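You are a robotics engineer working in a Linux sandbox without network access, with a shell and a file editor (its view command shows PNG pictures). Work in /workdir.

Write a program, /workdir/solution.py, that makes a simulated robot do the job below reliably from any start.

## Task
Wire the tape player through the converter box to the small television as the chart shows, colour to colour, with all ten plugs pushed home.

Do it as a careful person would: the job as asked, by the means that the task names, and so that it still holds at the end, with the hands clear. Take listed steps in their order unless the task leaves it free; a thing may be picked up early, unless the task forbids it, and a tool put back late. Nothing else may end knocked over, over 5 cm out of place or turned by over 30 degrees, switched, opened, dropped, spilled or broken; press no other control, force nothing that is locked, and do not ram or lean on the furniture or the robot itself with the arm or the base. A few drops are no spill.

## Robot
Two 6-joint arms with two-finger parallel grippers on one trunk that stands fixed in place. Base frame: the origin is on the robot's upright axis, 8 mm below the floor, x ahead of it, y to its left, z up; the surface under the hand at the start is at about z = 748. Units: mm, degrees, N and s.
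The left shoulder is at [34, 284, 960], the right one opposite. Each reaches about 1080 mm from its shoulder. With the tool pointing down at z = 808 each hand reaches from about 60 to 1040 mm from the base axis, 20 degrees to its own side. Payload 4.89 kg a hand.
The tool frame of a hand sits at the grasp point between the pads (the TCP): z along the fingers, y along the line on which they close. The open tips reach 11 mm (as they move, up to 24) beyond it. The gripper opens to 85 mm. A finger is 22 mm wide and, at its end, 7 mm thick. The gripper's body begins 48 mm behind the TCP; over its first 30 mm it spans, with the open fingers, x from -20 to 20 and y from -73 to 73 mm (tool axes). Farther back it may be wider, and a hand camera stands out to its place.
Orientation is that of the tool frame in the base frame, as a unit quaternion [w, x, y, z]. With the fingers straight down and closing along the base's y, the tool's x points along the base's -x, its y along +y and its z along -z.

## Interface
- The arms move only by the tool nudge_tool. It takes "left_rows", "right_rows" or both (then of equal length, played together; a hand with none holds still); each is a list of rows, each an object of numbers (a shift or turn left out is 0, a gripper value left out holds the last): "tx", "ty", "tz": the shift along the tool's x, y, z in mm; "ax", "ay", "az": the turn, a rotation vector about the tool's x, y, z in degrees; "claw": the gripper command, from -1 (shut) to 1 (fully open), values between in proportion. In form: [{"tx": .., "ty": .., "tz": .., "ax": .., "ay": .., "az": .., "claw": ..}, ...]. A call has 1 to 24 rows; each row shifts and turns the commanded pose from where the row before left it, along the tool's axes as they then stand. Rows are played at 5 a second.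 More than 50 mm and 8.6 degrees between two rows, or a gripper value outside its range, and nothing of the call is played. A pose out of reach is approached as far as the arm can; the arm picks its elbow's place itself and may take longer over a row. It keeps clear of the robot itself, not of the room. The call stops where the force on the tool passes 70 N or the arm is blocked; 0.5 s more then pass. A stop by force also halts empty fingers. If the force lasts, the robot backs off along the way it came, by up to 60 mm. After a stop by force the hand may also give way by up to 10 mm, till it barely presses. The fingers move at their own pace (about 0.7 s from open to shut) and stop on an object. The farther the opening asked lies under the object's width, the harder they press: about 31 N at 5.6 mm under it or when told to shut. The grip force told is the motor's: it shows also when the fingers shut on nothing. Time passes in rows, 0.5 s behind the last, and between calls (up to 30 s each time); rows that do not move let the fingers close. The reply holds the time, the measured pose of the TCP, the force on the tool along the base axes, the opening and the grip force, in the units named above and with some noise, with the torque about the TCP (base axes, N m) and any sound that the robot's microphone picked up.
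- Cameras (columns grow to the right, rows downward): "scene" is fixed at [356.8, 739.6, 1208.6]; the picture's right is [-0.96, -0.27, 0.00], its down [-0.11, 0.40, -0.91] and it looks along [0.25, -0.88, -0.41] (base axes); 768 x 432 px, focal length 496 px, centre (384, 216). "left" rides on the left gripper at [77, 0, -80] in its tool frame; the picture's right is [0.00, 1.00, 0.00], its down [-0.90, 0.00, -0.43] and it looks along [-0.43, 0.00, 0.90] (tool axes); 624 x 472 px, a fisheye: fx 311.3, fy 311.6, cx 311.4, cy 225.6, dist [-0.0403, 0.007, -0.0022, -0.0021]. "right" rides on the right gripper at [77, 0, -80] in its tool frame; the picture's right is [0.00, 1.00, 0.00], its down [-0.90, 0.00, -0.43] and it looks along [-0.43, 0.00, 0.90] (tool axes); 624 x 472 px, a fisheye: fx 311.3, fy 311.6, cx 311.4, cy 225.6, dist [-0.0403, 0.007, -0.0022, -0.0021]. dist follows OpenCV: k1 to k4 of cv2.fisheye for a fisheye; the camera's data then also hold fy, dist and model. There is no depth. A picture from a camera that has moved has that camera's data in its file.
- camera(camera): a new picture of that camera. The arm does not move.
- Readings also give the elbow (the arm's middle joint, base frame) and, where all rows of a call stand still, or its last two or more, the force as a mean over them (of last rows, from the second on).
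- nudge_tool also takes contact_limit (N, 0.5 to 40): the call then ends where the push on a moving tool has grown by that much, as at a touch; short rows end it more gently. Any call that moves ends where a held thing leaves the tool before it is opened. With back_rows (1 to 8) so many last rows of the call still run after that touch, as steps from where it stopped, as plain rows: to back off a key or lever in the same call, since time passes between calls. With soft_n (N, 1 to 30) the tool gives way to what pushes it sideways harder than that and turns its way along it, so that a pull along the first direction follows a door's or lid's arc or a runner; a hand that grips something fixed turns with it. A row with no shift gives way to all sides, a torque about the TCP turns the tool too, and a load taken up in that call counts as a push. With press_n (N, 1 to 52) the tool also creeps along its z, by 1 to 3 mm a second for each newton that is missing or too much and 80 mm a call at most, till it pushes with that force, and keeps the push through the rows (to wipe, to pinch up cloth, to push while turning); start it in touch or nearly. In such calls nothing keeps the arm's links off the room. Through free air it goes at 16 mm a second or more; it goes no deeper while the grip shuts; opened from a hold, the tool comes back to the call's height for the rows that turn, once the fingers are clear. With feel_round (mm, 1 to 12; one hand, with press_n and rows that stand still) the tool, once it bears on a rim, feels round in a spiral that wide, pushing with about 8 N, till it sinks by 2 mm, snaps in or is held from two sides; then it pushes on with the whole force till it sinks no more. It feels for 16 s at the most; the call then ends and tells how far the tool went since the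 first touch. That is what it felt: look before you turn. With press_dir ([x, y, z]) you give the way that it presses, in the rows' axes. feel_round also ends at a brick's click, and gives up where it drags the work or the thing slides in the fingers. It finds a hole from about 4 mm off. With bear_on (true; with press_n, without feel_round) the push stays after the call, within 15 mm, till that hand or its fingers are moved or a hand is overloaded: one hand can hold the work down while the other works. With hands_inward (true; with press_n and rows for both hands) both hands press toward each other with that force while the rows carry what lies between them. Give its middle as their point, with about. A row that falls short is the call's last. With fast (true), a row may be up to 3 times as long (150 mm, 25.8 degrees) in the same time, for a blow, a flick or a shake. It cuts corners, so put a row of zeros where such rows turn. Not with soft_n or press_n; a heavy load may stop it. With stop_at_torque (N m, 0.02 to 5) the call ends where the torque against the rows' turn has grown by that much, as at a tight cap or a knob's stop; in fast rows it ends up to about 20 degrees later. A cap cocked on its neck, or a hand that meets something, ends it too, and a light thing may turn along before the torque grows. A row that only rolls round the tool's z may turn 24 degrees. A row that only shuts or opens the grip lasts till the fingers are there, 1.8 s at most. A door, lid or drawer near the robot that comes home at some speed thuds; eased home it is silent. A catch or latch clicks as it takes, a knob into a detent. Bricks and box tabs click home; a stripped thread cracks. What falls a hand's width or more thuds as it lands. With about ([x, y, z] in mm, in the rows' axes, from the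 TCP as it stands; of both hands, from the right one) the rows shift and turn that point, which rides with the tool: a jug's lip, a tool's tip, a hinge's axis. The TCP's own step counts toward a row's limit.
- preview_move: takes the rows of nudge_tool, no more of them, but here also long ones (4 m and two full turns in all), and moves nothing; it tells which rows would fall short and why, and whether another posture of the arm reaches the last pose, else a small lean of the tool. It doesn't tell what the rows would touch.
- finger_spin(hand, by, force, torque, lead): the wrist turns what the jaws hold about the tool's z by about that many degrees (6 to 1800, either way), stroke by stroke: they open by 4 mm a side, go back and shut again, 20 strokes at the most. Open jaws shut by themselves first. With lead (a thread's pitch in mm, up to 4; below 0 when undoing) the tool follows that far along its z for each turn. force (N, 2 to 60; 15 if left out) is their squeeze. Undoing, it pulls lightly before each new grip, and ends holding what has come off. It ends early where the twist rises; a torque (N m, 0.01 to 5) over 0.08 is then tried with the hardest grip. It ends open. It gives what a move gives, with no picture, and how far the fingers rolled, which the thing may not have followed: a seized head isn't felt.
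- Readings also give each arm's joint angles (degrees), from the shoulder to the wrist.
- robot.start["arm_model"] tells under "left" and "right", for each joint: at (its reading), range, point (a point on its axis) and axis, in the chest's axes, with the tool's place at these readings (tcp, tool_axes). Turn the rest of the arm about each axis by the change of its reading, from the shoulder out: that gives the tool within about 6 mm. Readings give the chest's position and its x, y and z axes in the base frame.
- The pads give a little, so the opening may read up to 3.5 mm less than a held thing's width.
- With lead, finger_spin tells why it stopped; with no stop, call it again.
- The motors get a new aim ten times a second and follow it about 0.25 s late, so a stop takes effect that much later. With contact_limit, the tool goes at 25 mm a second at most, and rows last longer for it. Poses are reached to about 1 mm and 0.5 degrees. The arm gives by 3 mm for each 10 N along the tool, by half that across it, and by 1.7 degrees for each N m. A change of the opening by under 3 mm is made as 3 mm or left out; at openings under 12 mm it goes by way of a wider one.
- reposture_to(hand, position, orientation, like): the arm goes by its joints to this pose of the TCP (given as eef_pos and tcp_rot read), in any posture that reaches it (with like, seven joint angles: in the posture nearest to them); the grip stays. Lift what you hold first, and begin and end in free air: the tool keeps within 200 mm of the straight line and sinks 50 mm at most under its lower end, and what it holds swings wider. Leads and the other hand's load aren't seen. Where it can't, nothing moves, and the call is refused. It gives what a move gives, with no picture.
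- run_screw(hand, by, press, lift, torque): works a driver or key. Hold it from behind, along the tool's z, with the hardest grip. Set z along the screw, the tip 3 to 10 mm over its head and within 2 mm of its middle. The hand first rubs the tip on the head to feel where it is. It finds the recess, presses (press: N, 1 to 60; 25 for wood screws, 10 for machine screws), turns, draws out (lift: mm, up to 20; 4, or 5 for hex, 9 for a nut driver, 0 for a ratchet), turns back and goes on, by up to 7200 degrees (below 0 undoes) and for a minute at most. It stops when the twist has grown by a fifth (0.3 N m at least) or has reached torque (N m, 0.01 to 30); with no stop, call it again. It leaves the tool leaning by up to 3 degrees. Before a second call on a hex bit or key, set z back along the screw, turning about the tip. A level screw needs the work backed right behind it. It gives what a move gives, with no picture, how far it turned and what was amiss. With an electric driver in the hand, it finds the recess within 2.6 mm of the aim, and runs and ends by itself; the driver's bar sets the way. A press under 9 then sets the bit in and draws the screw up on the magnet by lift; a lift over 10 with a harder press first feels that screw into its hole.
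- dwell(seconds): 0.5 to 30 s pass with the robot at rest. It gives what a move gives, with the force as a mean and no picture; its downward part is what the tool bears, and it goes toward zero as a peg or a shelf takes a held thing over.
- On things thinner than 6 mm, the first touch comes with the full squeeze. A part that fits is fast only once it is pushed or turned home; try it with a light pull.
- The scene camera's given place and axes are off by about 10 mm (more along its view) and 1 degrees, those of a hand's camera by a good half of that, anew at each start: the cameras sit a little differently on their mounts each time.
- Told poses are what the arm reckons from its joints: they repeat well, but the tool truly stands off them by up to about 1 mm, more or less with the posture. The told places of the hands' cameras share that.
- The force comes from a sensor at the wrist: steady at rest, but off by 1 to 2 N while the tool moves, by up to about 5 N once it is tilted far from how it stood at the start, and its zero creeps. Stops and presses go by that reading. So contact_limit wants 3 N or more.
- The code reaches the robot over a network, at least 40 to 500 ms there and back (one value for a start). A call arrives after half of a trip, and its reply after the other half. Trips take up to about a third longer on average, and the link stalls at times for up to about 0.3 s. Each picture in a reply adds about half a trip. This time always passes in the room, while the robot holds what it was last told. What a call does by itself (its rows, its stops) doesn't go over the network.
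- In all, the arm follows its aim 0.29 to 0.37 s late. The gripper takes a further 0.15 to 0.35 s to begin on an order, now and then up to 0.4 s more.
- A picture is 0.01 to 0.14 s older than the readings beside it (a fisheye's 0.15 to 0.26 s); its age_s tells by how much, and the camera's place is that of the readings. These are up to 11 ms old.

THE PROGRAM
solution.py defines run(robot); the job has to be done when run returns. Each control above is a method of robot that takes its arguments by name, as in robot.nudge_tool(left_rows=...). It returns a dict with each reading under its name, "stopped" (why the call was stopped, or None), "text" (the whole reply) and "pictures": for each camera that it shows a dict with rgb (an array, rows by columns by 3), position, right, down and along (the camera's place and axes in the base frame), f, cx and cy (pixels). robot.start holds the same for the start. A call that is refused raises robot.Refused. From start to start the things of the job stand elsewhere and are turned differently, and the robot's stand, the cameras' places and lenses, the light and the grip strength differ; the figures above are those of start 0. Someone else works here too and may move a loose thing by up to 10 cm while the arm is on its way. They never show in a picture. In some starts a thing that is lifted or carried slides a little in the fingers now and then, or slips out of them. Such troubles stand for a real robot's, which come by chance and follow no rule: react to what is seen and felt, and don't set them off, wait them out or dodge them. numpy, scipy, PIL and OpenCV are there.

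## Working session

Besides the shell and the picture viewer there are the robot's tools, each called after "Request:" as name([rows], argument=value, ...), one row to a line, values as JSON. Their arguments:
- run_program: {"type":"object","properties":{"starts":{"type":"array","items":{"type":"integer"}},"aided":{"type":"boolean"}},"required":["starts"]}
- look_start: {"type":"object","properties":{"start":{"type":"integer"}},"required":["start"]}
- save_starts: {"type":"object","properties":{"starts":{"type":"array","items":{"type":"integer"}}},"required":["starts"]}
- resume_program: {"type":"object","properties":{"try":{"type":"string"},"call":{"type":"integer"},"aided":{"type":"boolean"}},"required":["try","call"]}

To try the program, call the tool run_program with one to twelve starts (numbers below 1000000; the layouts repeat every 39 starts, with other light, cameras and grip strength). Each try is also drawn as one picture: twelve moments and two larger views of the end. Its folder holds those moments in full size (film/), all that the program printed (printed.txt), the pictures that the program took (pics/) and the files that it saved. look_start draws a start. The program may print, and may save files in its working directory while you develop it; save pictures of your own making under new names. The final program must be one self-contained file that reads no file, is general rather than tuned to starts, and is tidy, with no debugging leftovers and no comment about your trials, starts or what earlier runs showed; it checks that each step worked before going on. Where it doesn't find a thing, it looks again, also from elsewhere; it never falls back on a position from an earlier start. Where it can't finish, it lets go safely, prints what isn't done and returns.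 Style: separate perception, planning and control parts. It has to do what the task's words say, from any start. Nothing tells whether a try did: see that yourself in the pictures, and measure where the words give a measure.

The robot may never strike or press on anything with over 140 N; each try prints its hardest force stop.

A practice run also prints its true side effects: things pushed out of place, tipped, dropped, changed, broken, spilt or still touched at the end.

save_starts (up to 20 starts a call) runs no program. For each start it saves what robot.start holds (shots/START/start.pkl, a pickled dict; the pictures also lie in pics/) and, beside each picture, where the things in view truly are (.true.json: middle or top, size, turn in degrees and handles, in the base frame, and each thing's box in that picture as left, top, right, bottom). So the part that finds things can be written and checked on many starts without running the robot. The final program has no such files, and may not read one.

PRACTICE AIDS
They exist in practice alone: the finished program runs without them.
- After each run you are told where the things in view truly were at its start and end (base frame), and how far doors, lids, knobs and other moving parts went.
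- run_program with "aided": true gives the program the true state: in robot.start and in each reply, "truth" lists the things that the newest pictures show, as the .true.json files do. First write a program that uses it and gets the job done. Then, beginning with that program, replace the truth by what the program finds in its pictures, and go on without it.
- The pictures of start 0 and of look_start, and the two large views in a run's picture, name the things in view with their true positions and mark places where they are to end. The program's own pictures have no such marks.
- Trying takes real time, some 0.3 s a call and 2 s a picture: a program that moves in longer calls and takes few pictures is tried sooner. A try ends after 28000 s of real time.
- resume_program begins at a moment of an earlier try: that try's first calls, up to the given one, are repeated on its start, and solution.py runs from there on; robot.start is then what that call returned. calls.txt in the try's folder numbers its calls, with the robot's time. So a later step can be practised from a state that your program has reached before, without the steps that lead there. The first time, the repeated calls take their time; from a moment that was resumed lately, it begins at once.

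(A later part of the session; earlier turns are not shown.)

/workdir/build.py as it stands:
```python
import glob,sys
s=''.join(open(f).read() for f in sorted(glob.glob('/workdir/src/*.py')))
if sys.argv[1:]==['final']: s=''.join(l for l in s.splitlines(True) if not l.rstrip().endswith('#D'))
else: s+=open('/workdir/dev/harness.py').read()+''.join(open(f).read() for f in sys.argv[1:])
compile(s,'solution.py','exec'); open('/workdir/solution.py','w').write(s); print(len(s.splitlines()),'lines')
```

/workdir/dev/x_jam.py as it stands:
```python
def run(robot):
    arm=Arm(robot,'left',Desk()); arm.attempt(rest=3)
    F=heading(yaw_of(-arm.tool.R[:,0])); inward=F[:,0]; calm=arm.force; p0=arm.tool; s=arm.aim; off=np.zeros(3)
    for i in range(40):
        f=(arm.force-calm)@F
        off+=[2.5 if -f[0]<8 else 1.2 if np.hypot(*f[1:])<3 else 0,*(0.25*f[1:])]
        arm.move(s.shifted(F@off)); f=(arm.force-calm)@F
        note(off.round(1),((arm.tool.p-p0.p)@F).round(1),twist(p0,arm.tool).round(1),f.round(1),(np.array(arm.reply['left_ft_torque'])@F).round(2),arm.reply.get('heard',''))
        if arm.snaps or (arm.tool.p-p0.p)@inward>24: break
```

```bash
cd /workdir && cat runs/010_start19/log.txt; echo; grep -n "cmd\|push" runs/009_start19/log.txt | sed -n 1,400p | awk 'NR>0' | grep -n "" | tail -150 | cut -c1-150 | head -100
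```

```text
[588s v0] [2.5 0.  0. ] [2.6 0.3 0.1] [0. 0. 0.] [ 0.  -0.1 -0.4] [ 0.05 -0.09  0.  ] 
[589s v0] [ 5.  -0.  -0.1] [4.7 0.5 0.2] [0. 0. 0.] [-0.   0.6 -0.6] [-0.04 -0.13 -0.01] 
[590s v0] [ 7.5  0.1 -0.3] [ 6.8 -0.1  0.6] [0.1 0.  0.1] [-2.4 -0.8  1.1] [-0.08 -0.12 -0.06] 
[591s v0] [10.  -0.1  0. ] [ 8.2 -0.1  0.6] [0.1 0.  0.1] [-7.   0.2  3.2] [-0.03 -0.16 -0.01] 
[592s v0] [12.5 -0.   0.8] [ 9.2 -0.2  0.7] [0.  0.2 0.1] [-9.2  0.1  2.4] [-0.02 -0.03 -0.01] 
[593s v0] [13.7  0.   1.4] [11.4 -0.1  0.8] [-0.   0.3  0.1] [-6.5 -0.4  0.5] [-0.01 -0.03 -0.01] 
[594s v0] [16.2 -0.1  1.5] [12.5 -0.1  0.9] [-0.   0.6  0.1] [-11.7  -0.4   0.9] [0.07 0.1  0.02] 
[596s v0] [17.4 -0.2  1.7] [13.  -0.2  1. ] [-0.1  0.7  0. ] [-14.3   2.2   0.7] [0.1  0.12 0.09] 
[597s v0] [18.6  0.4  1.9] [13.6 -0.2  1.1] [-0.   0.9  0.1] [-16.6   0.9   1.3] [0.06 0.18 0.03] 
[598s v0] [19.8  0.6  2.2] [13.7 -0.2  1.1] [-0.   0.9  0.1] [-17.5   0.7   1.2] [0.05 0.16 0.03] 
[599s v0] [21.   0.8  2.5] [13.9 -0.1  1.2] [-0.   1.   0.1] [-19.9   0.9   1.6] [0.04 0.21 0.04] 
[600s v0] [22.2  1.   2.9] [14.3 -0.   1.2] [-0.   1.3  0.1] [-21.3   0.6   0.4] [0.04 0.31 0.02] 
[601s v0] [23.4  1.1  3. ] [15.6 -0.   1.5] [-0.   1.3  0.1] [-21.8   0.7   0.5] [0.   0.38 0.02] 
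[602s v0] [24.6  1.3  3.1] [16.9 -0.1  1.8] [-0.   1.3  0.1] [-22.1   0.4   0.6] [0.05 0.34 0.03] 
[603s v0] [25.8  1.4  3.2] [17.9  0.2  1.6] [0.1 1.3 0.2] [-22.5  -1.2   1.3] [ 0.03  0.33 -0.03] 
[604s v0] [27.   1.1  3.6] [19.2 -0.   1.8] [-0.   1.4  0.2] [-22.3  -0.3   0.6] [0.09 0.42 0.02] 
[605s v0] [28.2  1.   3.7] [19.9 -0.3  1.9] [-0.   1.5  0.1] [-22.7   0.3   0.7] [0.03 0.41 0.  ] 
[606s v0]   HEARD snap
[606s v0] [29.4  1.1  3.9] [23.1 -0.1  2. ] [0.1 1.  0.1] [-15.8  -0.5   0.2] [-0.02  0.33 -0.02] snap

251:374:[1110s v162]    cmd 7.5 [ 4.  -0.3  0.4] [-1.9 -0.1  0.2] 
252:375:[1111s v162]    cmd 10.0 [ 6.9 -0.6  1.4] [-1.8 -0.1  2.4] 
253:376:[1112s v162]    cmd 12.5 [ 8.2 -0.7  1.1] [-5.1 -0.8  2.8] 
254:377:[1113s v162]    cmd 15.0 [ 9.1 -0.7  1. ] [-9.1 -0.3  3.8] 
255:378:[1114s v162]    cmd 16.5 [ 9.3 -0.6  1. ] [-12.   -0.3   4.3] 
256:379:[1115s v162]    cmd 18.0 [ 9.5 -0.9  0.8] [-18.6   2.7   5.2] 
257:380:[1116s v162]    cmd 19.5 [ 9.7 -1.   0.7] [-22.2   2.4   6. ] 
258:381:[1117s v162]    cmd 21.0 [ 9.8 -1.   0.7] [-28.3   3.2   7. ] 
259:382:[1118s v162]    cmd 22.5 [ 9.9 -1.   0.7] [-31.1   3.4   8.1] 
260:383:[1119s v162]    cmd 24.0 [10.1 -1.   0.8] [-36.2   3.2   9.4] 
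261:384:[1120s v162]    cmd 25.5 [10.2 -1.   0.8] [-39.3   3.1   9.8] 
262:385:[1121s v162]    cmd 27.0 [10.7 -0.9  1.2] [-42.4   3.4  10. ] 
263:387:[1122s v162]    cmd 28.5 [10.8 -1.   1.3] [-49.6   6.2  11.3] 
264:388:[1123s v163] push behind firm 10.8 7.7 phono [834 111 776] y5 p0 s0.00 err[4.6 0.  1.4] -0 -3
265:392:[1151s v167]    cmd 2.5 [ 0.1 -0.5 -0.2] [-0.2  0.2  0.2] 
266:393:[1152s v167]    cmd 5.0 [ 2.  -0.1  0. ] [-1.3 -0.   0.4] 
267:394:[1153s v167]    cmd 7.5 [4.6 0.2 0.3] [-3.2 -0.4  0.1] 
268:395:[1154s v167]    cmd 10.0 [7.4 0.  1.7] [-3.3 -0.1  1.2] 
269:396:[1155s v167]    cmd 12.5 [8.6 0.3 1.6] [-5.1 -0.4  2.6] 
270:397:[1156s v167]    cmd 15.0 [ 9.6 -0.1  1.5] [-12.2   2.1   3.9] 
271:398:[1157s v167]    cmd 16.5 [ 9.7 -0.2  1.5] [-13.5   2.6   4.3] 
272:399:[1158s v167]    cmd 18.0 [ 9.9 -0.3  1.3] [-19.1   2.5   5.5] 
273:400:[1159s v167]    cmd 19.5 [10.  -0.4  1.2] [-22.7   2.9   5.6] 
274:401:[1160s v167]    cmd 21.0 [ 9.9 -0.6  1. ] [-28.6   3.6   6.9] 
275:402:[1161s v167]    cmd 22.5 [10.  -0.6  1. ] [-31.7   3.2   8. ] 
276:403:[1162s v167]    cmd 24.0 [10.2 -0.6  1.1] [-36.7   3.4   9. ] 
277:404:[1164s v167]    cmd 25.5 [10.2 -0.6  1.2] [-39.6   3.6   9.8] 
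278:405:[1165s v167]    cmd 27.0 [10.4 -0.6  1.2] [-46.1   3.7  10.3] 
279:407:[1166s v167]    cmd 28.5 [10.6 -0.6  1.2] [-50.1   6.6  11.1] 
280:408:[1167s v168] push behind firm 10.6 7.7 phono [834 111 776] y5 p0 s0.00 err[ 4.5 -1.   1.4] -0 -3
281:412:[1196s v172]    cmd 2.5 [1.1 0.6 0.8] [-0.1 -0.2 -0.1] 
282:413:[1197s v172]    cmd 5.0 [3.2 0.3 0.6] [-0.6 -0.9  0.6] 
283:414:[1198s v172]    cmd 7.5 [5.7 0.4 1.3] [-1.1 -1.   0.7] 
284:415:[1199s v172]    cmd 10.0 [7.5 0.5 1.5] [-3.8 -0.6  2.2] 
285:416:[1200s v172]    cmd 12.5 [9.1 0.2 1.7] [-5.7 -0.7  2.9] 
286:417:[1201s v172]    cmd 15.0 [9.4 0.1 1.7] [-12.1  -0.3   3.7] 
287:418:[1203s v172]    cmd 16.5 [9.6 0.1 1.6] [-16.1   1.5   4.6] 
288:419:[1204s v172]    cmd 18.0 [ 9.9 -0.2  1.2] [-22.1   2.4   5. ] 
289:420:[1205s v172]    cmd 19.5 [10.  -0.3  1.1] [-25.3   2.6   5.8] 
290:421:[1206s v172]    cmd 21.0 [10.2 -0.4  1. ] [-31.5   3.2   7. ] 
291:422:[1207s v172]    cmd 22.5 [10.3 -0.4  1.1] [-34.2   3.3   7.8] 
292:423:[1208s v172]    cmd 24.0 [10.4 -0.4  1.2] [-39.6   3.    9. ] 
293:424:[1209s v172]    cmd 25.5 [10.5 -0.2  1.3] [-42.7   3.   10. ] 
294:425:[1210s v172]    cmd 27.0 [10.6 -0.3  1.4] [-48.5   3.6  10.5] 
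295:426:[1211s v173] push behind firm 10.6 7.1 phono [834 111 776] y5 p0 s0.00 err[ 4.5 -1.   1.4] 1 -3
296:430:[1238s v177]    cmd 2.5 [0.4 0.3 0. ] [-0.2  0.   0.2] 
297:431:[1239s v177]    cmd 5.0 [ 2.3 -0.5 -0.1] [-0.8  0.1 -0. ] 
298:432:[1240s v177]    cmd 7.5 [ 5.4 -0.2  0.4] [-0.5 -0.  -0. ] 
299:433:[1241s v177]    cmd 10.0 [ 7.2 -0.1  0.3] [-2.4 -0.9  0.3] 
300:434:[1243s v177]    cmd 12.5 [ 9.3 -0.3  0.4] [-4.1 -0.8  0.9] 
301:435:[1244s v177]    cmd 15.0 [ 9.4 -0.3  0.5] [-10.5  -0.5   1.9] 
302:440:[1268s v181]    cmd 2.5 [1.2 0.1 0.3] [-0.4 -0.2 -0.2] 
303:441:[1270s v181]    cmd 5.0 [2.8 0.6 0.2] [-0.8 -0.6 -0.3] 
304:442:[1271s v181]    cmd 7.5 [6.  0.3 0.4] [-0.2 -0.7  0. ] 
305:443:[1272s v181]    cmd 10.0 [7.6 0.4 0.6] [-1.2 -1.3  0.5] 
306:444:[1274s v181]    cmd 12.5 [9.  0.2 3.1] [-7.5  0.2  5.8] 
307:445:[1274s v181]    cmd 15.0 [9.3 0.2 3.1] [-13.1   0.3   7.1] 
308:446:[1276s v181]    cmd 16.5 [9.5 0.1 3.2] [-16.1   0.4   7.9] 
309:447:[1277s v181]    cmd 18.0 [9.8 0.1 3.4] [-22.6   3.1   9.2] 
310:448:[1278s v181]    cmd 19.5 [9.9 0.1 3.5] [-26.6   3.5   9.9] 
311:449:[1279s v181]    cmd 21.0 [10.1  0.1  3.6] [-32.4   4.2  10.4] 
312:450:[1280s v181]    cmd 22.5 [10.2 -0.   3.6] [-35.7   4.1  11.3] 
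313:451:[1281s v181]    cmd 24.0 [10.2 -0.   3.7] [-38.1   3.8  11.8] 
314:452:[1282s v181]    cmd 25.5 [10.3 -0.2  3.5] [-44.2   6.5  13.4] 
315:454:[1283s v181]    cmd 27.0 [10.4 -0.3  3.6] [-47.    6.6  14.1] 
316:456:[1284s v181]    cmd 28.5 [10.5 -0.3  3.6] [-54.    7.5  16.9] 
317:457:[1285s v182] push behind firm 10.5 2.7 phono [834 111 776] y5 p0 s0.00 err[ 4.5 -1.   1.4] 1 -3
318:465:[1334s v194]    cmd 2.5 [-0.4 -0.4  0. ] [-0.  -0.   0.1] 
319:466:[1334s v194]    cmd 5.0 [ 1.7 -0.2 -0.3] [-2.  -0.1  1.5] 
320:467:[1336s v194]    cmd 7.5 [ 3.5 -0.2 -0.1] [-3.9 -1.4  1. ] 
321:468:[1337s v194]    cmd 10.0 [ 6.  -0.4  0.6] [-4.6  0.7  1.1] 
322:469:[1338s v194]    cmd 12.5 [ 8.2 -0.2  1. ] [-6.  -0.8  2.2] 
323:470:[1339s v194]    cmd 15.0 [ 9.5 -0.6  1.2] [-10.8   1.7   3.5] 
324:471:[1340s v194]    cmd 16.5 [ 9.6 -0.6  1.1] [-14.    0.6   5.2] 
325:472:[1341s v194]    cmd 18.0 [ 9.8 -0.7  0.8] [-20.1   2.5   6.2] 
326:473:[1342s v194]    cmd 19.5 [10.  -0.8  0.8] [-22.9   2.6   5.1] 
327:474:[1343s v194]    cmd 21.0 [10.2 -1.   0.9] [-29.    3.1   6. ] 
328:475:[1344s v194]    cmd 22.5 [10.3 -1.   0.9] [-32.8   3.1   7.3] 
329:476:[1345s v194]    cmd 24.0 [10.3 -1.   1. ] [-34.2   2.9   7.8] 
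330:477:[1346s v194]    cmd 25.5 [10.5 -1.   1. ] [-39.9   3.4   9.1] 
331:478:[1347s v194]    cmd 27.0 [10.6 -1.1  1.1] [-42.8   3.2   9.5] 
332:480:[1348s v194]    cmd 28.5 [10.7 -1.1  1.2] [-50.9   6.5  12.4] 
333:481:[1349s v195] push behind firm 10.7 7.7 phono [834 111 776] y5 p0 s0.00 err[ 4.5 -1.   1.4] -0 -3
334:485:[1376s v199]    cmd 2.5 [ 0.3 -0.3  0. ] [-0.   0.4  0. ] 
335:486:[1377s v199]    cmd 5.0 [3. 0. 0.] [-0.4 -0.2  0.1] 
336:487:[1378s v199]    cmd 7.5 [ 4.6 -0.1  0.1] [-1.1 -0.8 -0.2] 
337:488:[1380s v199]    cmd 10.0 [ 7.  -0.5 -0.1] [-3.5 -0.1  0.4] 
338:489:[1382s v199]    cmd 12.5 [ 9.  -0.1 -0.7] [-3.9  0.1 -0.6] 
339:490:[1383s v199]    cmd 15.0 [ 9.  -0.2 -0.5] [-9.2  0.7 -0.5] 
340:491:[1384s v199]    cmd 16.5 [ 9.2 -0.6 -1. ] [-15.1   1.5   0.8] 
341:492:[1385s v199]    cmd 18.0 [ 9.3 -0.4 -1. ] [-17.4   1.    1.2] 
342:493:[1386s v199]    cmd 19.5 [ 9.2 -0.9 -1.2] [-24.1   2.6   2.2] 
343:494:[1387s v199]    cmd 21.0 [ 9.3 -1.1 -1.2] [-27.4   3.4   2.4] 
344:496:[1388s v199]    cmd 22.5 [13.6 -1.  -0.9] [-21.    2.2   0.8] snap
345:498:[1390s v200] push behind home 13.6 8.8 phono [838  71 776] y5 p0 s0.00 err[-0.2 -0.3  0.5] -1 -1
346:514:[1503s v227]    cmd 2.5 [-1.6 -0.1  0. ] [-0.2 -0.9  0.3] 
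347:515:[1504s v227]    cmd 5.0 [-1.1 -0.6  0. ] [-5.1  1.   1.4] 
348:516:[1505s v227]    cmd 7.5 [ 2.4 -0.3 -0.2] [-2.8  1.4  0.2] 
349:517:[1506s v227]    cmd 10.0 [ 3.8 -0.4  0.1] [-5.7  1.5  0.1] 
350:518:[1508s v227]    cmd 12.5 [ 6.4 -0.5  0.1] [-5.9  1.8 -0.1] 
```

```bash
cd /workdir && cat src/e_leads.py dev/harness.py
```

```text
# ====================================================================== perception: leads

SHADES = {"red": 0, "yellow": 1, "black": 2, "grey": 3, "white": 3}
LIGHTNESS = {"black": (-3.0, -0.55), "grey": (-0.35, 0.08), "white": (0.06, 3.0)}   # as Tints.light tells it


@dataclass(frozen=True, eq=False)
class Tints:
    """How much each pixel of a view looks like each shade of lead rather than like the table."""
    view: View
    known: np.ndarray       # 1 where neither the gripper nor a device fills the pixel
    shades: np.ndarray
    light: np.ndarray       # logarithm of the brightness, against the table around it and the white sockets

    def sample(self, points):
        """The shades at these points; nan where the view can't tell."""
        pixels = self.view.project(points)
        return np.where(lookup(self.known, pixels)[..., None] > 0.9, lookup(self.shades, pixels), np.nan)

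    def without(self, parts):
        """The same, but blind where the view shows these convex parts."""
        return replace(self, known=self.known * ~self.view.covered(parts, 3))


def local_mean(image, weight, fallback):
    small = [blur(cv2.resize(a.astype(np.float32), None, fx=0.25, fy=0.25, interpolation=cv2.INTER_AREA), 4)
             for a in (image * weight[..., None], weight)]
    mean = (small[0] + 1e-3 * fallback) / (small[1][..., None] + 1e-3)
    return cv2.resize(mean, image.shape[1::-1])


def standing_out(signal, least):
    """1 where a signal is near its peak in the neighbourhood, if that peak is about least or more."""
    peak = cv2.dilate(blur(signal, 0.7), np.ones((7, 7), np.uint8))
    return ramp(signal / np.maximum(peak, least), 0.2, 0.8)


def shade_maps(rgb, table, neutral):
    shift, to_neutral = hue(rgb) - hue(table), neutral - hue(table)
    redness, light, _ = np.moveaxis(np.log((rgb + 3) / (table + 3)), -1, 0)
    plain = np.sum(shift * to_neutral, -1) / np.maximum(np.sum(to_neutral ** 2, -1), 0.04)
    not_red = ramp(shift[..., 0], 0.35, 0.15)
    red = standing_out(np.minimum(shift[..., 0], 0.9), 0.55)
    yellow = standing_out(np.minimum(0.6 * np.minimum(light, 0.1) - shift[..., 1], 0.9) * not_red, 0.45)
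    black = np.maximum(ramp(redness - 0.25 * np.clip(plain, -1, 0.4), -0.4, -0.85),
                       ramp(plain, 0.2, 0.8) * ramp(redness, -0.1, -0.4)) * not_red
    pale = ramp(plain * (1 + 0.6 * ramp(light, 0.0, 0.4)), 0.2, 0.85) * ramp(light, -0.75, -0.35)
    return np.dstack([red, yellow, black, pale]).astype(np.float32)


def tints_of(view, desk):
    rgb = blur(view.rgb, 0.7)
    known = (view.clear > 0) & (view.sight[..., 2] < -0.2)
    for device, face in desk.faces.items():
        known &= ~view.shows_box(face, np.subtract(device.low, 2), np.add(device.high, 2))
    ground = desk.faces[CONVERTER].local(view.on_level(view.pixels[::4, ::4], desk.table))
    ahead = cv2.resize(-ground[..., 0], known.shape[::-1])
    known &= ahead > -90
    middle = known & (ahead > 0) & (ahead < 240)
    table = np.median(rgb[middle if middle.sum() > 5000 else view.clear > 0], axis=0)
    neutral = hue(desk.white) + np.float32([-0.05, 0.06])
    bare = known & (np.linalg.norm(hue(rgb) - hue(table), axis=-1) < 0.5 * np.linalg.norm(hue(table) - neutral))
    table = local_mean(rgb, cv2.erode(bare.astype(np.uint8), np.ones((5, 5), np.uint8)), table)
    light = np.log((rgb[..., 1] + 3) / np.sqrt((table[..., 1] + 3) * desk.white[1]))
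    return Tints(view, known.astype(np.float32), shade_maps(rgb, table, neutral), light.astype(np.float32))


def plug_candidates(tints, colour, kind, middle, span):
    """Plugs that seem to lie level within span (x, y) of middle, the likeliest first."""
    ground = middle + grid(np.arange(-span[0], span[0]), np.arange(-span[1], span[1]), [0])[:, :, 0]
    shades = np.array([t.sample(ground) for t in tints])
    taken = np.fmin.reduce(shades.max(-1))
    crowd = cv2.blur(np.nan_to_num(taken, nan=0.45), (61, 61))
    own = np.nan_to_num(np.clip(np.fmax.reduce(shades[..., SHADES[colour]]), 0.4 * taken, taken), nan=0.15)
    spots = 2 * np.argwhere(((cv2.blur(own, (9, 9)) > 0.6) & (crowd < 0.55))[::2, ::2])
    if not len(spots):
        return []
    yaws = np.arange(-180, 180, 7.5)
    turns = np.array([heading(yaw)[:2, :2].T for yaw in yaws])

    def filled(xs, ys):
        return lookup(own, (spots[:, None, None] + cloud(xs, ys) @ turns)[..., ::-1]).mean(-1)

    half, along = kind.width / 2, np.linspace(-10, 10, 5)
    body = np.minimum(*(filled(along, side * np.array([1.5, half - 2])) for side in (-1, 1)))
    flank = np.maximum(*(filled(along, side * (half + np.array([4, 9, 14]))) for side in (-1, 1)))
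    neck = filled([3 - kind.tail, -3 - kind.tail], [-8, 8])
    cord = filled(-kind.tail - np.linspace(-4, 20, 7), [0])
    ahead = filled(kind.nose + np.linspace(5, 20, 4), [-2, 2])
    scores = body - 0.6 * flank + 0.4 * (cord - neck - ahead)
    return distinct([Plug(colour, kind, Pose(ground[tuple(spot)], heading(yaws[score.argmax()])), score.max())
                     for spot, score in zip(spots, scores) if score.max() > 0.55])


def silhouette(view, parts, pixels, swell):
    """How much of each of these pixels the convex parts cover, once grown by swell pixels."""
    outside = []
    for part in parts:
        corners = view.project(part)
        corners = corners[cv2.convexHull(corners.astype(np.float32), returnPoints=False)[:, 0]]
        normals = unit((np.roll(corners, -1, 0) - corners)[:, ::-1] * (1, -1))
        outside.append((normals @ pixels.T - np.sum(normals * corners, 1)[:, None]).max(0))
    return 0.5 - 0.5 * np.tanh(np.min(outside, axis=0) - swell)


def fit_plug(plug, tints, freedom, in_hand=False):
    """Fits the plug's outline to the views. The score tells how well it fits.

    freedom says how far it may be off along and about its axes. The pose of a plug in the hand
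    is in the tool's frame.
    """
    patches = []
    for t in tints:
        view = replace(t.view, pose=t.view.tool.inv() @ t.view.pose) if in_hand else t.view
        scale = view.focal[0] / np.linalg.norm(plug.pose.p - view.pose.p)
        area = view.covered(plug.parts[:-1], round(6 * scale)) & (t.known > 0)
        metal = view.covered(map(plug.pose.at, plug.kind.metal), round(3 * scale))[area]
        shades = t.shades[area]
        plain = shades[:, 2:].max(1) * (metal | (plug.colour == "grey"))
        own = np.maximum(shades[:, SHADES[plug.colour]], plain)
        patches.append((view, t.view.pixels[area], own, ramp(shades.max(1) - own, 0.6, 0.2)))
    own, weight = (np.concatenate([patch[i] for patch in patches]) for i in (2, 3))
    leeway = np.r_[freedom, 0.7]

    def drawn(x):
        parts = plug.moved(*x[:6]).parts
        return np.concatenate([silhouette(view, parts, pixels, x[6]) for view, pixels, _, _ in patches])

    fit = least_squares(lambda x: np.r_[weight * (drawn(x) - own), 2 * x / leeway], np.zeros(7),
                        x_scale=leeway, xtol=1e-3, ftol=1e-3, max_nfev=25)
    size = np.sum(weight * drawn(fit.x))
    return replace(plug.moved(*fit.x[:6]), score=(size - 2 * fit.cost) / (size + 10))


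def settle_plug(plug, tints, table):
    """A candidate fitted to the views; marked down if it has no cord or the wrong lightness."""
    rise, pitch, roll = (4, 15, 8) if len(tints) > 1 else (0.5, 3, 1)
    for _ in range(2):
        plug = fit_plug(plug, tints, (6, 6, rise, roll if plug.kind.flat else 0.1, pitch, 20))
    if plug.score < 0.6:
        return plug
    spots = plug.pose.at(cloud(np.linspace(2 - plug.kind.tail, -8, 6), [-1, 1], [0]))
    light = np.median([t.view.sample(t.light, spots) for t in tints])
    expected = np.clip(light, *LIGHTNESS.get(plug.colour, (light, light)))
    cordless = ramp(thin_length(tints, plug.colour, trace_cord(tints, plug, table, 75)), 35, 10)
    return replace(plug, score=plug.score - 0.5 * abs(light - expected) - 0.15 * cordless)


def thin_length(tints, colour, line):
    """Over what length a traced line has nothing of its colour beside it."""
    beside = 1.5 * np.cross(np.diff(line, axis=0), UP)
    flanks = [t.sample([line[1:] + beside, line[1:] - beside])[..., SHADES[colour]].max(0) for t in tints]
    return 5 * np.sum(np.fmin.reduce(flanks) < 0.4)


def loose_plugs(tints, desk, colour, kinds, middle, span, hints=()):
    """The plugs of a colour that lie within span (x, y) of middle, the surest first."""
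    tints = [t.without(part for socket in desk.filled for part in desk.plug_in(socket).parts) for t in tints]
    candidates = [plug for kind in kinds for plug in plug_candidates(tints, colour, kind, middle, span)[:5]]
    fitted = [settle_plug(plug, tints, desk.table) for plug in (*candidates, *hints)]
    fitted += [settle_plug(plug.moved(az=180), tints, desk.table) for plug in fitted if 0.55 < plug.score < 0.88]
    return distinct([plug for plug in fitted if plug.score > 0.62])


def distinct(plugs):
    kept = []
    for plug in sorted(plugs, key=lambda p: -p.score):
        if not any(same_place(other, plug) for other in kept):
            kept.append(plug)
    return kept


def same_place(a, b):
    return np.linalg.norm(a.pose.local(b.pose.p) / (30, 11, 30)) < 1


def held_plug(tints, plug):
    """The plug's pose in the tool's frame, from views that show it before different parts of the table."""
    shades = np.fmin.reduce([np.where(t.known[..., None] > 0, t.shades, np.nan) for t in tints])
    merged = [replace(tints[0], shades=np.nan_to_num(shades), known=np.max([t.known for t in tints], axis=0))]
    steady = fit_plug(plug, merged, (1.5, 0.7, 1.0, 0.1, 3, 1), in_hand=True)
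    slid = max((fit_plug(plug.moved(x=x), merged, (5, 0.7, 1.0, 0.1, 12, 1), in_hand=True) for x in (-7, 0, 7)),
               key=lambda fitted: fitted.score)
    if steady.score < 0.9 and slid.score > steady.score + 0.05:
        return slid
    return replace(steady, pose=between(plug.pose, steady.pose, 0.5))


def seated_plug(tints, plug):
    """A plug that should be home in its socket, as the views show it."""
    fits = [fit_plug(plug.moved(x=x), tints, (8, 3, 2, 0.1, 2, 2)) for x in (0, -6)]
    return max(fits, key=lambda fitted: fitted.score)


def trace_cord(tints, plug, table, length):
    """Points 5 mm apart along a plug's cord, as far as the views show it."""
    bends = 0.2 * cloud([-1, 0, 1], [-1, 0, 1], [-1, 0, 1])
    paths = plug.pose.at([[[5 - plug.kind.tail, 0, 0], [-plug.kind.tail, 0, 0]]])
    seen = np.ones((1, 2))
    while 5 * len(paths[0]) < length:
        ways = unit(unit(paths[:, -1] - paths[:, -2])[:, None] + bends)
        ends = (paths[:, -1, None] + 5 * ways).reshape(-1, 3)
        ends[:, 2] = np.maximum(ends[:, 2], table + CORD / 2)
        shades = np.nan_to_num(np.array([t.sample(ends) for t in tints]), nan=0.3)
        evidence = np.maximum(shades[..., SHADES[plug.colour]], 0.5 * shades.max(-1)).mean(0)
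        evidence -= np.tile(np.sum(bends ** 2, 1), len(paths))
        order = np.argsort(-np.repeat(seen.sum(1), len(bends)) - evidence)
        best = order[np.sort(np.unique(np.round(ends[order] / 1.2), axis=0, return_index=True)[1])[:60]]
        paths = np.concatenate([paths[best // len(bends)], ends[best, None]], 1)
        seen = np.c_[seen[best // len(bends)], evidence[best]]
    return paths[0, 1:np.cumsum(seen[0] - 0.45).argmax() + 1]


def clutter_around(tints, plug, cord, table):
    """Points near a plug that something other than itself and its cord fills."""
    own = plug.parts + [(cord[i:i + 2, None] + brick(-2, 2, CORD, CORD)).reshape(-1, 3) for i in range(len(cord) - 1)]
    span = np.arange(-170, 171, 2)
    points = plug.pose.raised_to(table).p + cloud(span, span, np.arange(2, 70, 2))
    witnesses = np.zeros(len(points))
    for t in tints:
        taken = t.without(own).sample(points).max(-1)
        points, witnesses = points[~(taken < 0.5)], (witnesses + (taken >= 0.5))[~(taken < 0.5)]
    return points[witnesses >= 2]




import builtins, pickle, time, sys as _sys
np.set_printoptions(precision=2,suppress=True,linewidth=250,legacy='1.25')
DEV=dict(n=0,truth=[],t=0,t0=time.time(),calls=0)
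def note(*a):
    with open('log.txt','a') as f: builtins.print(f"[{DEV['t']:.0f}s v{DEV['n']}]",*a,file=f)
def print(*a):
    note('PRINT',*a); builtins.print(*[str(x)[:90] for x in a])
def _pk(x):
    if isinstance(x,Pose): return ('Pose',x.p,x.R)
    if isinstance(x,Plug): return ('Plug',x.colour,x.kind.name,x.pose.p,x.pose.R,x.score)
    if isinstance(x,Grasp): return ('Grasp',{k:_pk(v) for k,v in x.__dict__.items()})
    return x
def dev_save(tag,**k):
    with open('data.pkl','ab') as f: pickle.dump(dict(tag=tag,n=DEV['n'],**{a:_pk(b) for a,b in k.items()}),f)
def dev_moved(arm):
    DEV['t']=arm.reply['time_s']
    if arm.reply['stopped']: note('  STOP',arm.reply['stopped'][:130],arm.force)
    if arm.reply.get('heard'): note('  HEARD',arm.reply['heard'])
    e=np.linalg.norm(arm.aim.p-arm.tool.p)
    if e>14: note('  SHORT',arm.hand,arm.aim.p-arm.tool.p,[k for k in arm.reply if k not in arm.robot.start])
def _true():
    out=[]
    for t in DEV['truth'] or []:
        if 'plug' in t['name'] and 'size' in t:
            k={(12,52):PHONO,(12,48):BARREL,(21,47):HDMI,(17,47):USB}[round(t['size'][0]),round(t['size'][2])]
            out.append(Plug(t['name'].split()[0],k,Pose(np.array(t['centre'],float),heading(t['yaw']+90,t['tilt']-90)).moved((k.tail-k.nose)/2)))
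    return out
def dev_plug(p):
    s=f"{p.kind.name} {p.pose.p.round().astype(int)} y{p.pose.yaw:.0f} p{p.pose.pitch:.0f} s{p.score:.2f}"
    t=min(_true(),key=lambda t:np.linalg.norm(t.pose.p-p.pose.p),default=None)
    if t is None: return s
    if np.linalg.norm(t.pose.p-p.pose.p)>20: return s+' FALSE'
    return s+(f" WRONG {t.colour}{t.kind.name}" if (t.colour,t.kind)!=(p.colour,p.kind) else '')+f" err{t.pose.local(p.pose.p).round(1)} {wrap(p.pose.yaw-t.pose.yaw):.0f} {p.pose.pitch-t.pose.pitch:.0f}"
def dev_grasp(g):
    return g and f"open {g.opening} snags {g.snags} cost {g.cost:.0f} tilt {np.degrees(np.arccos(-g.tool.R[2,2])):.0f} entry {g.entry}"
def dev_held(arm,held):
    P=arm.tool@held.pose
    t=min(_true(),key=lambda t:np.linalg.norm(t.pose.p-P.p),default=None)
    if t is None: return ''
    return f"TRUE {P.local(t.pose.p).round(1)} pitch {t.pose.pitch-P.pitch:.0f} nose {(P.local(t.pose.at([t.kind.nose,0,0]))-[t.kind.nose,0,0]).round(1)}"
class _Spy:
    def __init__(s,r): s.r=r
    def __getattr__(s,k): return getattr(s.r,k)
    def camera(s,**k):
        rep=s.r.camera(**k); DEV['truth']=rep.get('truth'); return rep
_look=Arm.look
def _dev_look(arm):
    v=_look(arm); f=_sys._getframe(1)
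    while f.f_code.co_name in('look_from','tints_from','<listcomp>'): f=f.f_back
    with open('views.pkl','ab') as o: pickle.dump(dict(tag=f.f_code.co_name,hand=arm.hand,png=cv2.imencode('.png',v.rgb)[1],told=(v.told.p,v.told.R),pose=(v.pose.p,v.pose.R),tool=(v.tool.p,v.tool.R),opening=v.opening,truth=DEV['truth'],t=DEV['t'],faces={k.name:(p.p,p.R) for k,p in arm.desk.faces.items()},white=arm.desk.white,filled=[SOCKETS.index(s) for s in arm.desk.filled]),o)
    DEV['n']+=1
    return v
Arm.look=_dev_look
def dev_start(w):
    for a in w.arms.values(): a.robot=_Spy(a.robot)
def dev_end(w):
    note('END real',round(time.time()-DEV['t0']))
```

```bash
cd /workdir && awk '$0 ~ /11[45][0-9]\./' runs/009_start19/calls.txt | cut -c1-170 | head -30; head -3 runs/009_start19/calls.txt | cut -c1-200
```

```text
806 1141.8 s nudge_tool
807 1144.2 s nudge_tool
808 1145.5 s nudge_tool
809 1146.8 s nudge_tool
810 1148.0 s nudge_tool
811 1149.7 s nudge_tool
812 1150.8 s nudge_tool
813 1151.8 s nudge_tool
814 1152.9 s nudge_tool
815 1153.9 s nudge_tool
816 1155.0 s nudge_tool
817 1156.1 s nudge_tool
818 1157.2 s nudge_tool
819 1158.2 s nudge_tool
820 1159.3 s nudge_tool
1 2.0 s nudge_tool
2 4.3 s nudge_tool
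3 8.4 s nudge_tool
```

```bash
cd /workdir && for r in runs/009_start*; do echo == $r; grep -h "HAUL\|PRINT\|STOP" $r/log.txt | cut -c1-190 | head -30; done
```

```text
== runs/009_start0
[257s v52]   STOP stopped in row 9 (left hand): the force on the tool changed by as much as was asked; the commanded pose now lies on the row's line [-2.   4.   2.2]
[531s v93]   STOP stopped in row 9 (left hand): the force on the tool changed by as much as was asked; the commanded pose now lies on the row's line [-1.9  3.4  2.4]
[880s v146]   STOP stopped in row 19 (right hand): the arm was blocked (forearm on something outside); the commanded pose is now the measured one [ 0.2 -0.5  0.1]
[889s v146] PRINT white lead: stopped in row 19 (right hand): the arm was blocked (forearm on something outside); the commanded pose is now the measured one
[910s v150]   STOP stopped in row 19 (right hand): the arm was blocked; the commanded pose is now the measured one [-1.2 -0.9  0.4]
[919s v150] PRINT white lead: stopped in row 19 (right hand): the arm was blocked; the commanded pose is now the measured one
[940s v154]   STOP stopped in row 19 (right hand): the arm was blocked (forearm on something outside); the commanded pose is now the measured one [ 0.7 -1.9  0.2]
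[949s v154] PRINT white lead: stopped in row 19 (right hand): the arm was blocked (forearm on something outside); the commanded pose is now the measured one
[971s v158]   STOP stopped in row 19 (right hand): the arm was blocked; the commanded pose is now the measured one [ 1.2 -0.9  0. ]
[980s v158] PRINT white lead: stopped in row 19 (right hand): the arm was blocked; the commanded pose is now the measured one
[1002s v162]   STOP stopped in row 19 (right hand): the arm was blocked; the commanded pose is now the measured one [-0.8 -0.9  0.1]
[1012s v162] PRINT white lead: stopped in row 19 (right hand): the arm was blocked; the commanded pose is now the measured one
[1034s v166]   STOP stopped in row 19 (right hand): the arm was blocked; the commanded pose is now the measured one [-0.3 -1.1 -0.1]
[1043s v166] PRINT white lead: stopped in row 19 (right hand): the arm was blocked; the commanded pose is now the measured one
[1075s v174]   STOP stopped in row 20 (right hand): the arm was blocked; the commanded pose is now the measured one [ 0.  -0.6 -0.5]
[1084s v174] PRINT Check: stopped in row 20 (right hand): the arm was blocked; the commanded pose is now the measured one
[1204s v213]   STOP stopped in row 20 (right hand): the arm was blocked; the commanded pose is now the measured one [-0.3 -0.6 -0.4]
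[1213s v213] PRINT white lead: stopped in row 20 (right hand): the arm was blocked; the commanded pose is now the measured one
[1238s v217]   STOP stopped in row 8 (right hand): the force on the tool changed by as much as was asked; the commanded pose now lies on the row's lin [-0.4  0.   0. ]
[1251s v217]   STOP stopped in row 1 (left hand): the held thing left the tool; the commanded pose is now the measured one [-1.6 -0.2  1.7]
[1262s v217] PRINT white lead: stopped in row 1 (left hand): the held thing left the tool; the commanded pose is now the measured one
[1285s v221]   STOP stopped in row 8 (right hand): the force on the tool changed by as much as was asked; the commanded pose now lies on the row's lin [-0.5  0.1  0.5]
[1298s v221]   STOP stopped in row 1 (left hand): the held thing left the tool; the commanded pose is now the measured one [ 0.1 -0.8  0.6]
[1310s v221] PRINT white lead: stopped in row 1 (left hand): the held thing left the tool; the commanded pose is now the measured one
[1333s v225]   STOP stopped in row 8 (right hand): the force on the tool changed by as much as was asked; the commanded pose now lies on the row's lin [-0.2 -0.1  0.5]
[1483s v269] PRINT All ten plugs are home.
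== runs/009_start17
[259s v52]   STOP stopped in row 7 (left hand): the force on the tool changed by as much as was asked; the commanded pose now lies on the row's line [-2.8 -1.2  0.4]
[322s v61]   STOP stopped in row 1 (right hand): the force on the tool changed by as much as was asked; the commanded pose now lies on the row's lin [-0.8 -0.8  1. ]
[412s v76]   STOP stopped in row 8 (left hand): the force on the tool changed by as much as was asked; the commanded pose now lies on the row's line [-2.7 -0.4 -0.5]
[939s v153]   STOP stopped in row 20 (right hand): the arm was blocked; the commanded pose is now the measured one [-1.4 -1.9 -1.5]
[949s v153] PRINT white lead: stopped in row 20 (right hand): the arm was blocked; the commanded pose is now the measured one
[974s v157]   STOP stopped in row 8 (right hand): the force on the tool changed by as much as was asked; the commanded pose now lies on the row's lin [-1.3 -1.6 -0.7]
[1045s v166]   STOP stopped in row 8 (right hand): the force on the tool changed by as much as was asked; the commanded pose now lies on the row's lin [-1.6 -1.5 -0.4]
[1213s v203] PRINT All ten plugs are home.
== runs/009_start19
[264s v52]   STOP stopped in row 8 (left hand): the force on the tool changed by as much as was asked; the commanded pose now lies on the row's line [-1.4 -0.3  0. ]
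[496s v88]   STOP stopped in row 7 (left hand): the force on the tool changed by as much as was asked; the commanded pose now lies on the row's line [-2.6  0.1  0.3]
[656s v106] PRINT yellow lead: the yellow plug in the converter isn't home
[700s v111] PRINT yellow lead: the yellow plug in the converter isn't home
[744s v116] PRINT yellow lead: the yellow plug in the converter isn't home
[789s v121] PRINT yellow lead: the yellow plug in the converter isn't home
[832s v126] PRINT yellow lead: the yellow plug in the converter isn't home
[877s v131] PRINT yellow lead: the yellow plug in the converter isn't home
[1043s v153] PRINT white lead: the white plug in the converter isn't home
[1087s v158] PRINT white lead: the white plug in the converter isn't home
[1130s v163] PRINT white lead: the white plug in the converter isn't home
[1174s v168] PRINT white lead: the white plug in the converter isn't home
[1218s v173] PRINT white lead: the white plug in the converter isn't home
[1246s v177]   STOP stopped in row 1 (left hand): the held thing left the tool; the commanded pose is now the measured one [-0.9 -0.7  1. ]
[1249s v177] PRINT white lead: stopped in row 1 (left hand): the held thing left the tool; the commanded pose is now the measured one
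[1292s v182] PRINT white lead: the white plug in the converter isn't home
[1356s v195] PRINT Check: the white plug in the converter isn't home
[1566s v233] PRINT white lead: the white plug in the converter isn't home
[1610s v238] PRINT white lead: the white plug in the converter isn't home
[1657s v243] PRINT white lead: the white plug in the converter isn't home
[1701s v248] PRINT white lead: the white plug in the converter isn't home
[1748s v253] PRINT white lead: the white plug in the converter isn't home
[1976s v310] PRINT All ten plugs are home.
== runs/009_start26
[234s v52]   STOP stopped in row 8 (left hand): the force on the tool changed by as much as was asked; the commanded pose now lies on the row's line [0.1 0.1 1.9]
[448s v89]   STOP stopped in row 8 (left hand): the force on the tool changed by as much as was asked; the commanded pose now lies on the row's line [0.1 0.1 1.8]
[524s v99] PRINT yellow lead: the fingers shut to 2 mm instead of 12 mm
[550s v106] HAUL open 20.0 snags 0 cost 4 tilt 3 entry None [-66.4    0.    -7.23] by [ 39.14 -31.98   0.  ] [ 0.85 -0.   16.25]
[945s v198] PRINT All ten plugs are home.
== runs/009_start28
[268s v52]   STOP stopped in row 9 (left hand): the force on the tool changed by as much as was asked; the commanded pose now lies on the row's line [ 2.  -2.7  1.5]
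[437s v77] PRINT grey lead: the right arm doesn't get to its place
[457s v86] PRINT grey lead: the socket can't be seen
[466s v91] PRINT grey lead: the socket can't be seen
[474s v96] PRINT grey lead: the socket can't be seen
[492s v105] PRINT grey lead: the socket can't be seen
[511s v114] PRINT grey lead: the socket can't be seen
[531s v123] PRINT grey lead: the socket can't be seen
[550s v132] PRINT grey lead: the socket can't be seen
[565s v137] PRINT yellow lead: the socket can't be seen
[580s v142] PRINT yellow lead: the socket can't be seen
[595s v147] PRINT yellow lead: the socket can't be seen
[610s v152] PRINT yellow lead: the socket can't be seen
[625s v157] PRINT yellow lead: the socket can't be seen
[640s v162] PRINT yellow lead: the socket can't be seen
[655s v167] PRINT yellow lead: the socket can't be seen
[671s v172] PRINT yellow lead: the socket can't be seen
[880s v213]   STOP stopped in row 13 (right hand): the force on the tool passed its limit at 102 N (the readings are from after the stop); the comman [ 4.4  2.2 -3.2]
[880s v213] PRINT Check: stopped in row 13 (right hand): the force on the tool passed its limit at 102 N (the readings are from after the stop); the commanded pose is now the measured one
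[890s v218] PRINT Check: the television wasn't found
[899s v223] PRINT grey lead: no loose plug was found
[907s v228] PRINT grey lead: no loose plug was found
[916s v233] PRINT grey lead: no loose plug was found
[924s v238] PRINT grey lead: no loose plug was found
[933s v243] PRINT grey lead: no loose plug was found
[941s v248] PRINT grey lead: no loose plug was found
[950s v253] PRINT grey lead: no loose plug was found
[958s v258] PRINT grey lead: no loose plug was found
[985s v266] PRINT yellow lead: the socket can't be seen
[1003s v272] PRINT yellow lead: the socket can't be seen
== runs/009_start3
[169s v41]   STOP stopped in row 1 (right hand): the force on the tool changed by as much as was asked; the commanded pose now lies on the row's lin [ 1.6 -0.1  0.4]
[263s v56]   STOP stopped in row 7 (left hand): the force on the tool changed by as much as was asked; the commanded pose now lies on the row's line [-3.  -1.4 -0.4]
[387s v77]   STOP stopped in row 1 (right hand): the force on the tool changed by as much as was asked; the commanded pose now lies on the row's lin [-0.1 -0.3  3.2]
[471s v92]   STOP stopped in row 7 (left hand): the force on the tool changed by as much as was asked; the commanded pose now lies on the row's line [-2.7 -1.  -0.3]
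[534s v101]   STOP stopped in row 1 (left hand): the force on the tool changed by as much as was asked; the commanded pose now lies on the row's line [-5.4 -3.5  1. ]
[539s v102] PRINT yellow lead: the fingers shut to 0 mm instead of 12 mm
[907s v191] PRINT All ten plugs are home.
== runs/009_start32
[247s v52]   STOP stopped in row 9 (left hand): the force on the tool changed by as much as was asked; the commanded pose now lies on the row's line [ 1.2 -0.3  2.3]
[452s v88]   STOP stopped in row 9 (left hand): the force on the tool changed by as much as was asked; the commanded pose now lies on the row's line [0.3 0.7 3. ]
[594s v106]   STOP stopped in row 11 (right hand): the force on the tool changed by as much as was asked; the commanded pose now lies on the row's li [ 1.7 -1.1 -0.5]
[940s v183] PRINT All ten plugs are home.
== runs/009_start37
[169s v34] PRINT red lead: the red plug in the player isn't home
[210s v39] PRINT red lead: the red plug in the player isn't home
[371s v67]   STOP stopped in row 9 (left hand): the force on the tool changed by as much as was asked; the commanded pose now lies on the row's line [ 1.3 -0.9  0.6]
[588s v104]   STOP stopped in row 8 (left hand): the force on the tool changed by as much as was asked; the commanded pose now lies on the row's line [ 0.8 -0.4  0.5]
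[993s v193] PRINT All ten plugs are home.
```

```bash
cd /workdir && sed -i 's/if arm.snaps or/if -f[0]>52 or arm.snaps or/' dev/x_jam.py && python build.py dev/x_jam.py && grep -n "cmd\|push\|brace" runs/009_start19/log.txt | awk -F'[][s]' '$2>1540 && $2<1570' | cut -c1-150; awk '$2>1536 && $2<1548' runs/009_start19/calls.txt
```

```text
1593 lines
530:[1541s v232]    cmd 5.0 [2.8 0.  0. ] [-0.4 -0.1 -0.2] 
531:[1542s v232]    cmd 7.5 [ 5.5 -0.   0.5] [-0.1 -0.4  0.1] 
532:[1544s v232]    cmd 10.0 [7.7 0.4 0.8] [-0.6  0.3  0.2] 
533:[1546s v232]    cmd 12.5 [ 8.  -0.5 -0.3] [-5.1  0.1  0.2] 
534:[1548s v232]    cmd 15.0 [ 9.3 -0.5 -0.8] [-10.6   0.1   0.6] 
535:[1549s v232]    cmd 16.5 [ 9.3 -0.5 -0.7] [-14.3   0.4   1.2] 
536:[1550s v232]    cmd 18.0 [ 9.4 -0.6 -0.7] [-16.9   0.4   1.8] 
537:[1551s v232]    cmd 19.5 [ 9.6 -0.6 -0.8] [-22.5   0.6   2.4] 
538:[1552s v232]    cmd 21.0 [10.1 -1.2 -1.2] [-26.1   1.6   3.6] 
539:[1553s v232]    cmd 22.5 [10.3 -1.3 -1.4] [-31.3   0.7   4.2] 
540:[1554s v232]    cmd 24.0 [10.5 -1.3 -1.5] [-34.4   1.1   4.8] 
541:[1555s v232]    cmd 25.5 [10.6 -1.4 -1.5] [-37.8   3.3   5.8] 
542:[1556s v232]    cmd 27.0 [10.9 -1.3 -1.2] [-43.3   3.7   7.4] 
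543:[1558s v232]    cmd 28.5 [10.9 -1.3 -1.1] [-47.1   3.8   7.8] 
545:[1559s v232]    cmd 30.0 [11.1 -1.3 -1. ] [-52.9   4.2   8.2] 
546:[1560s v233] push behind firm 11.1 8.8 phono [834 111 776] y5 p0 s0.00 err[4.6 0.  1.4] -0 -3
1100 1536.1 s nudge_tool
1101 1537.4 s nudge_tool
1102 1539.0 s nudge_tool
1103 1540.1 s nudge_tool
1104 1541.2 s nudge_tool
1105 1542.2 s nudge_tool
1106 1544.3 s nudge_tool
1107 1546.0 s nudge_tool
1108 1547.9 s nudge_tool
```

Request:
resume_program(try="009_start19", call=811, aided=true)

```text
start 19: the program ran to its end; ended at 1165 s after 14 calls; force stops 0; side effects: tv white lead b is still touched; picture: runs/011_start19/film.png
truly, at the start (base frame, mm): white audio lead middle [641.0, 239.0, 737.0]; white audio plug middle [722.0, 345.0, 740.0], turned -62.0 degrees; white audio plug middle [774.0, 248.0, 740.0], turned -62.0 degrees; yellow video lead middle [613.0, 180.0, 738.0]; yellow video plug middle [689.0, 290.0, 740.0], turned -58.0 degrees; yellow video plug middle [747.0, 197.0, 740.0], turned -59.0 degrees; red audio lead middle [685.0, 40.0, 738.0]; red audio plug middle [794.0, 117.0, 740.0], turned -79.0 degrees; red audio plug middle [816.0, 8.0, 740.0], turned -80.0 degrees; black picture lead middle [682.0, -31.0, 737.0]; black picture plug middle [770.0, 67.0, 740.0], turned -67.0 degrees; black picture plug middle [813.0, -34.0, 740.0], turned -67.0 degrees; grey power lead middle [630.0, -115.0, 738.0]; grey power plug middle [758.0, -98.0, 740.0], turned -110.0 degrees; grey power plug middle [729.0, -205.0, 740.0], turned -107.0 degrees; small television middle [959.0, -246.0, 833.0], turned -91.0 degrees
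truly, at the end (base frame, mm): white audio lead middle [682.0, 185.0, 746.0]; white audio plug middle [722.0, 345.0, 740.0], turned -46.0 degrees; white audio plug middle [839.0, 112.0, 776.0], turned -86.0 degrees; yellow video lead middle [674.0, 139.0, 745.0]; yellow video plug middle [695.0, 298.0, 740.0], turned -37.0 degrees; yellow video plug middle [838.0, 72.0, 776.0], turned -85.0 degrees; red audio lead middle [728.0, 153.0, 753.0]; red audio plug middle [828.0, 251.0, 776.0], turned -85.0 degrees; red audio plug middle [835.0, 152.0, 776.0], turned -85.0 degrees; black picture lead middle [750.0, -97.0, 754.0]; black picture plug middle [844.0, 17.0, 776.0], turned -85.0 degrees; black picture plug middle [875.0, -193.0, 776.0], turned -92.0 degrees; grey power lead middle [746.0, -94.0, 753.0]; grey power plug middle [848.0, -33.0, 775.0], turned -86.0 degrees; grey power plug middle [877.0, -144.0, 776.0], turned -91.0 degrees; tape player middle [948.0, 402.0, 779.0], turned -85.0 degrees
```

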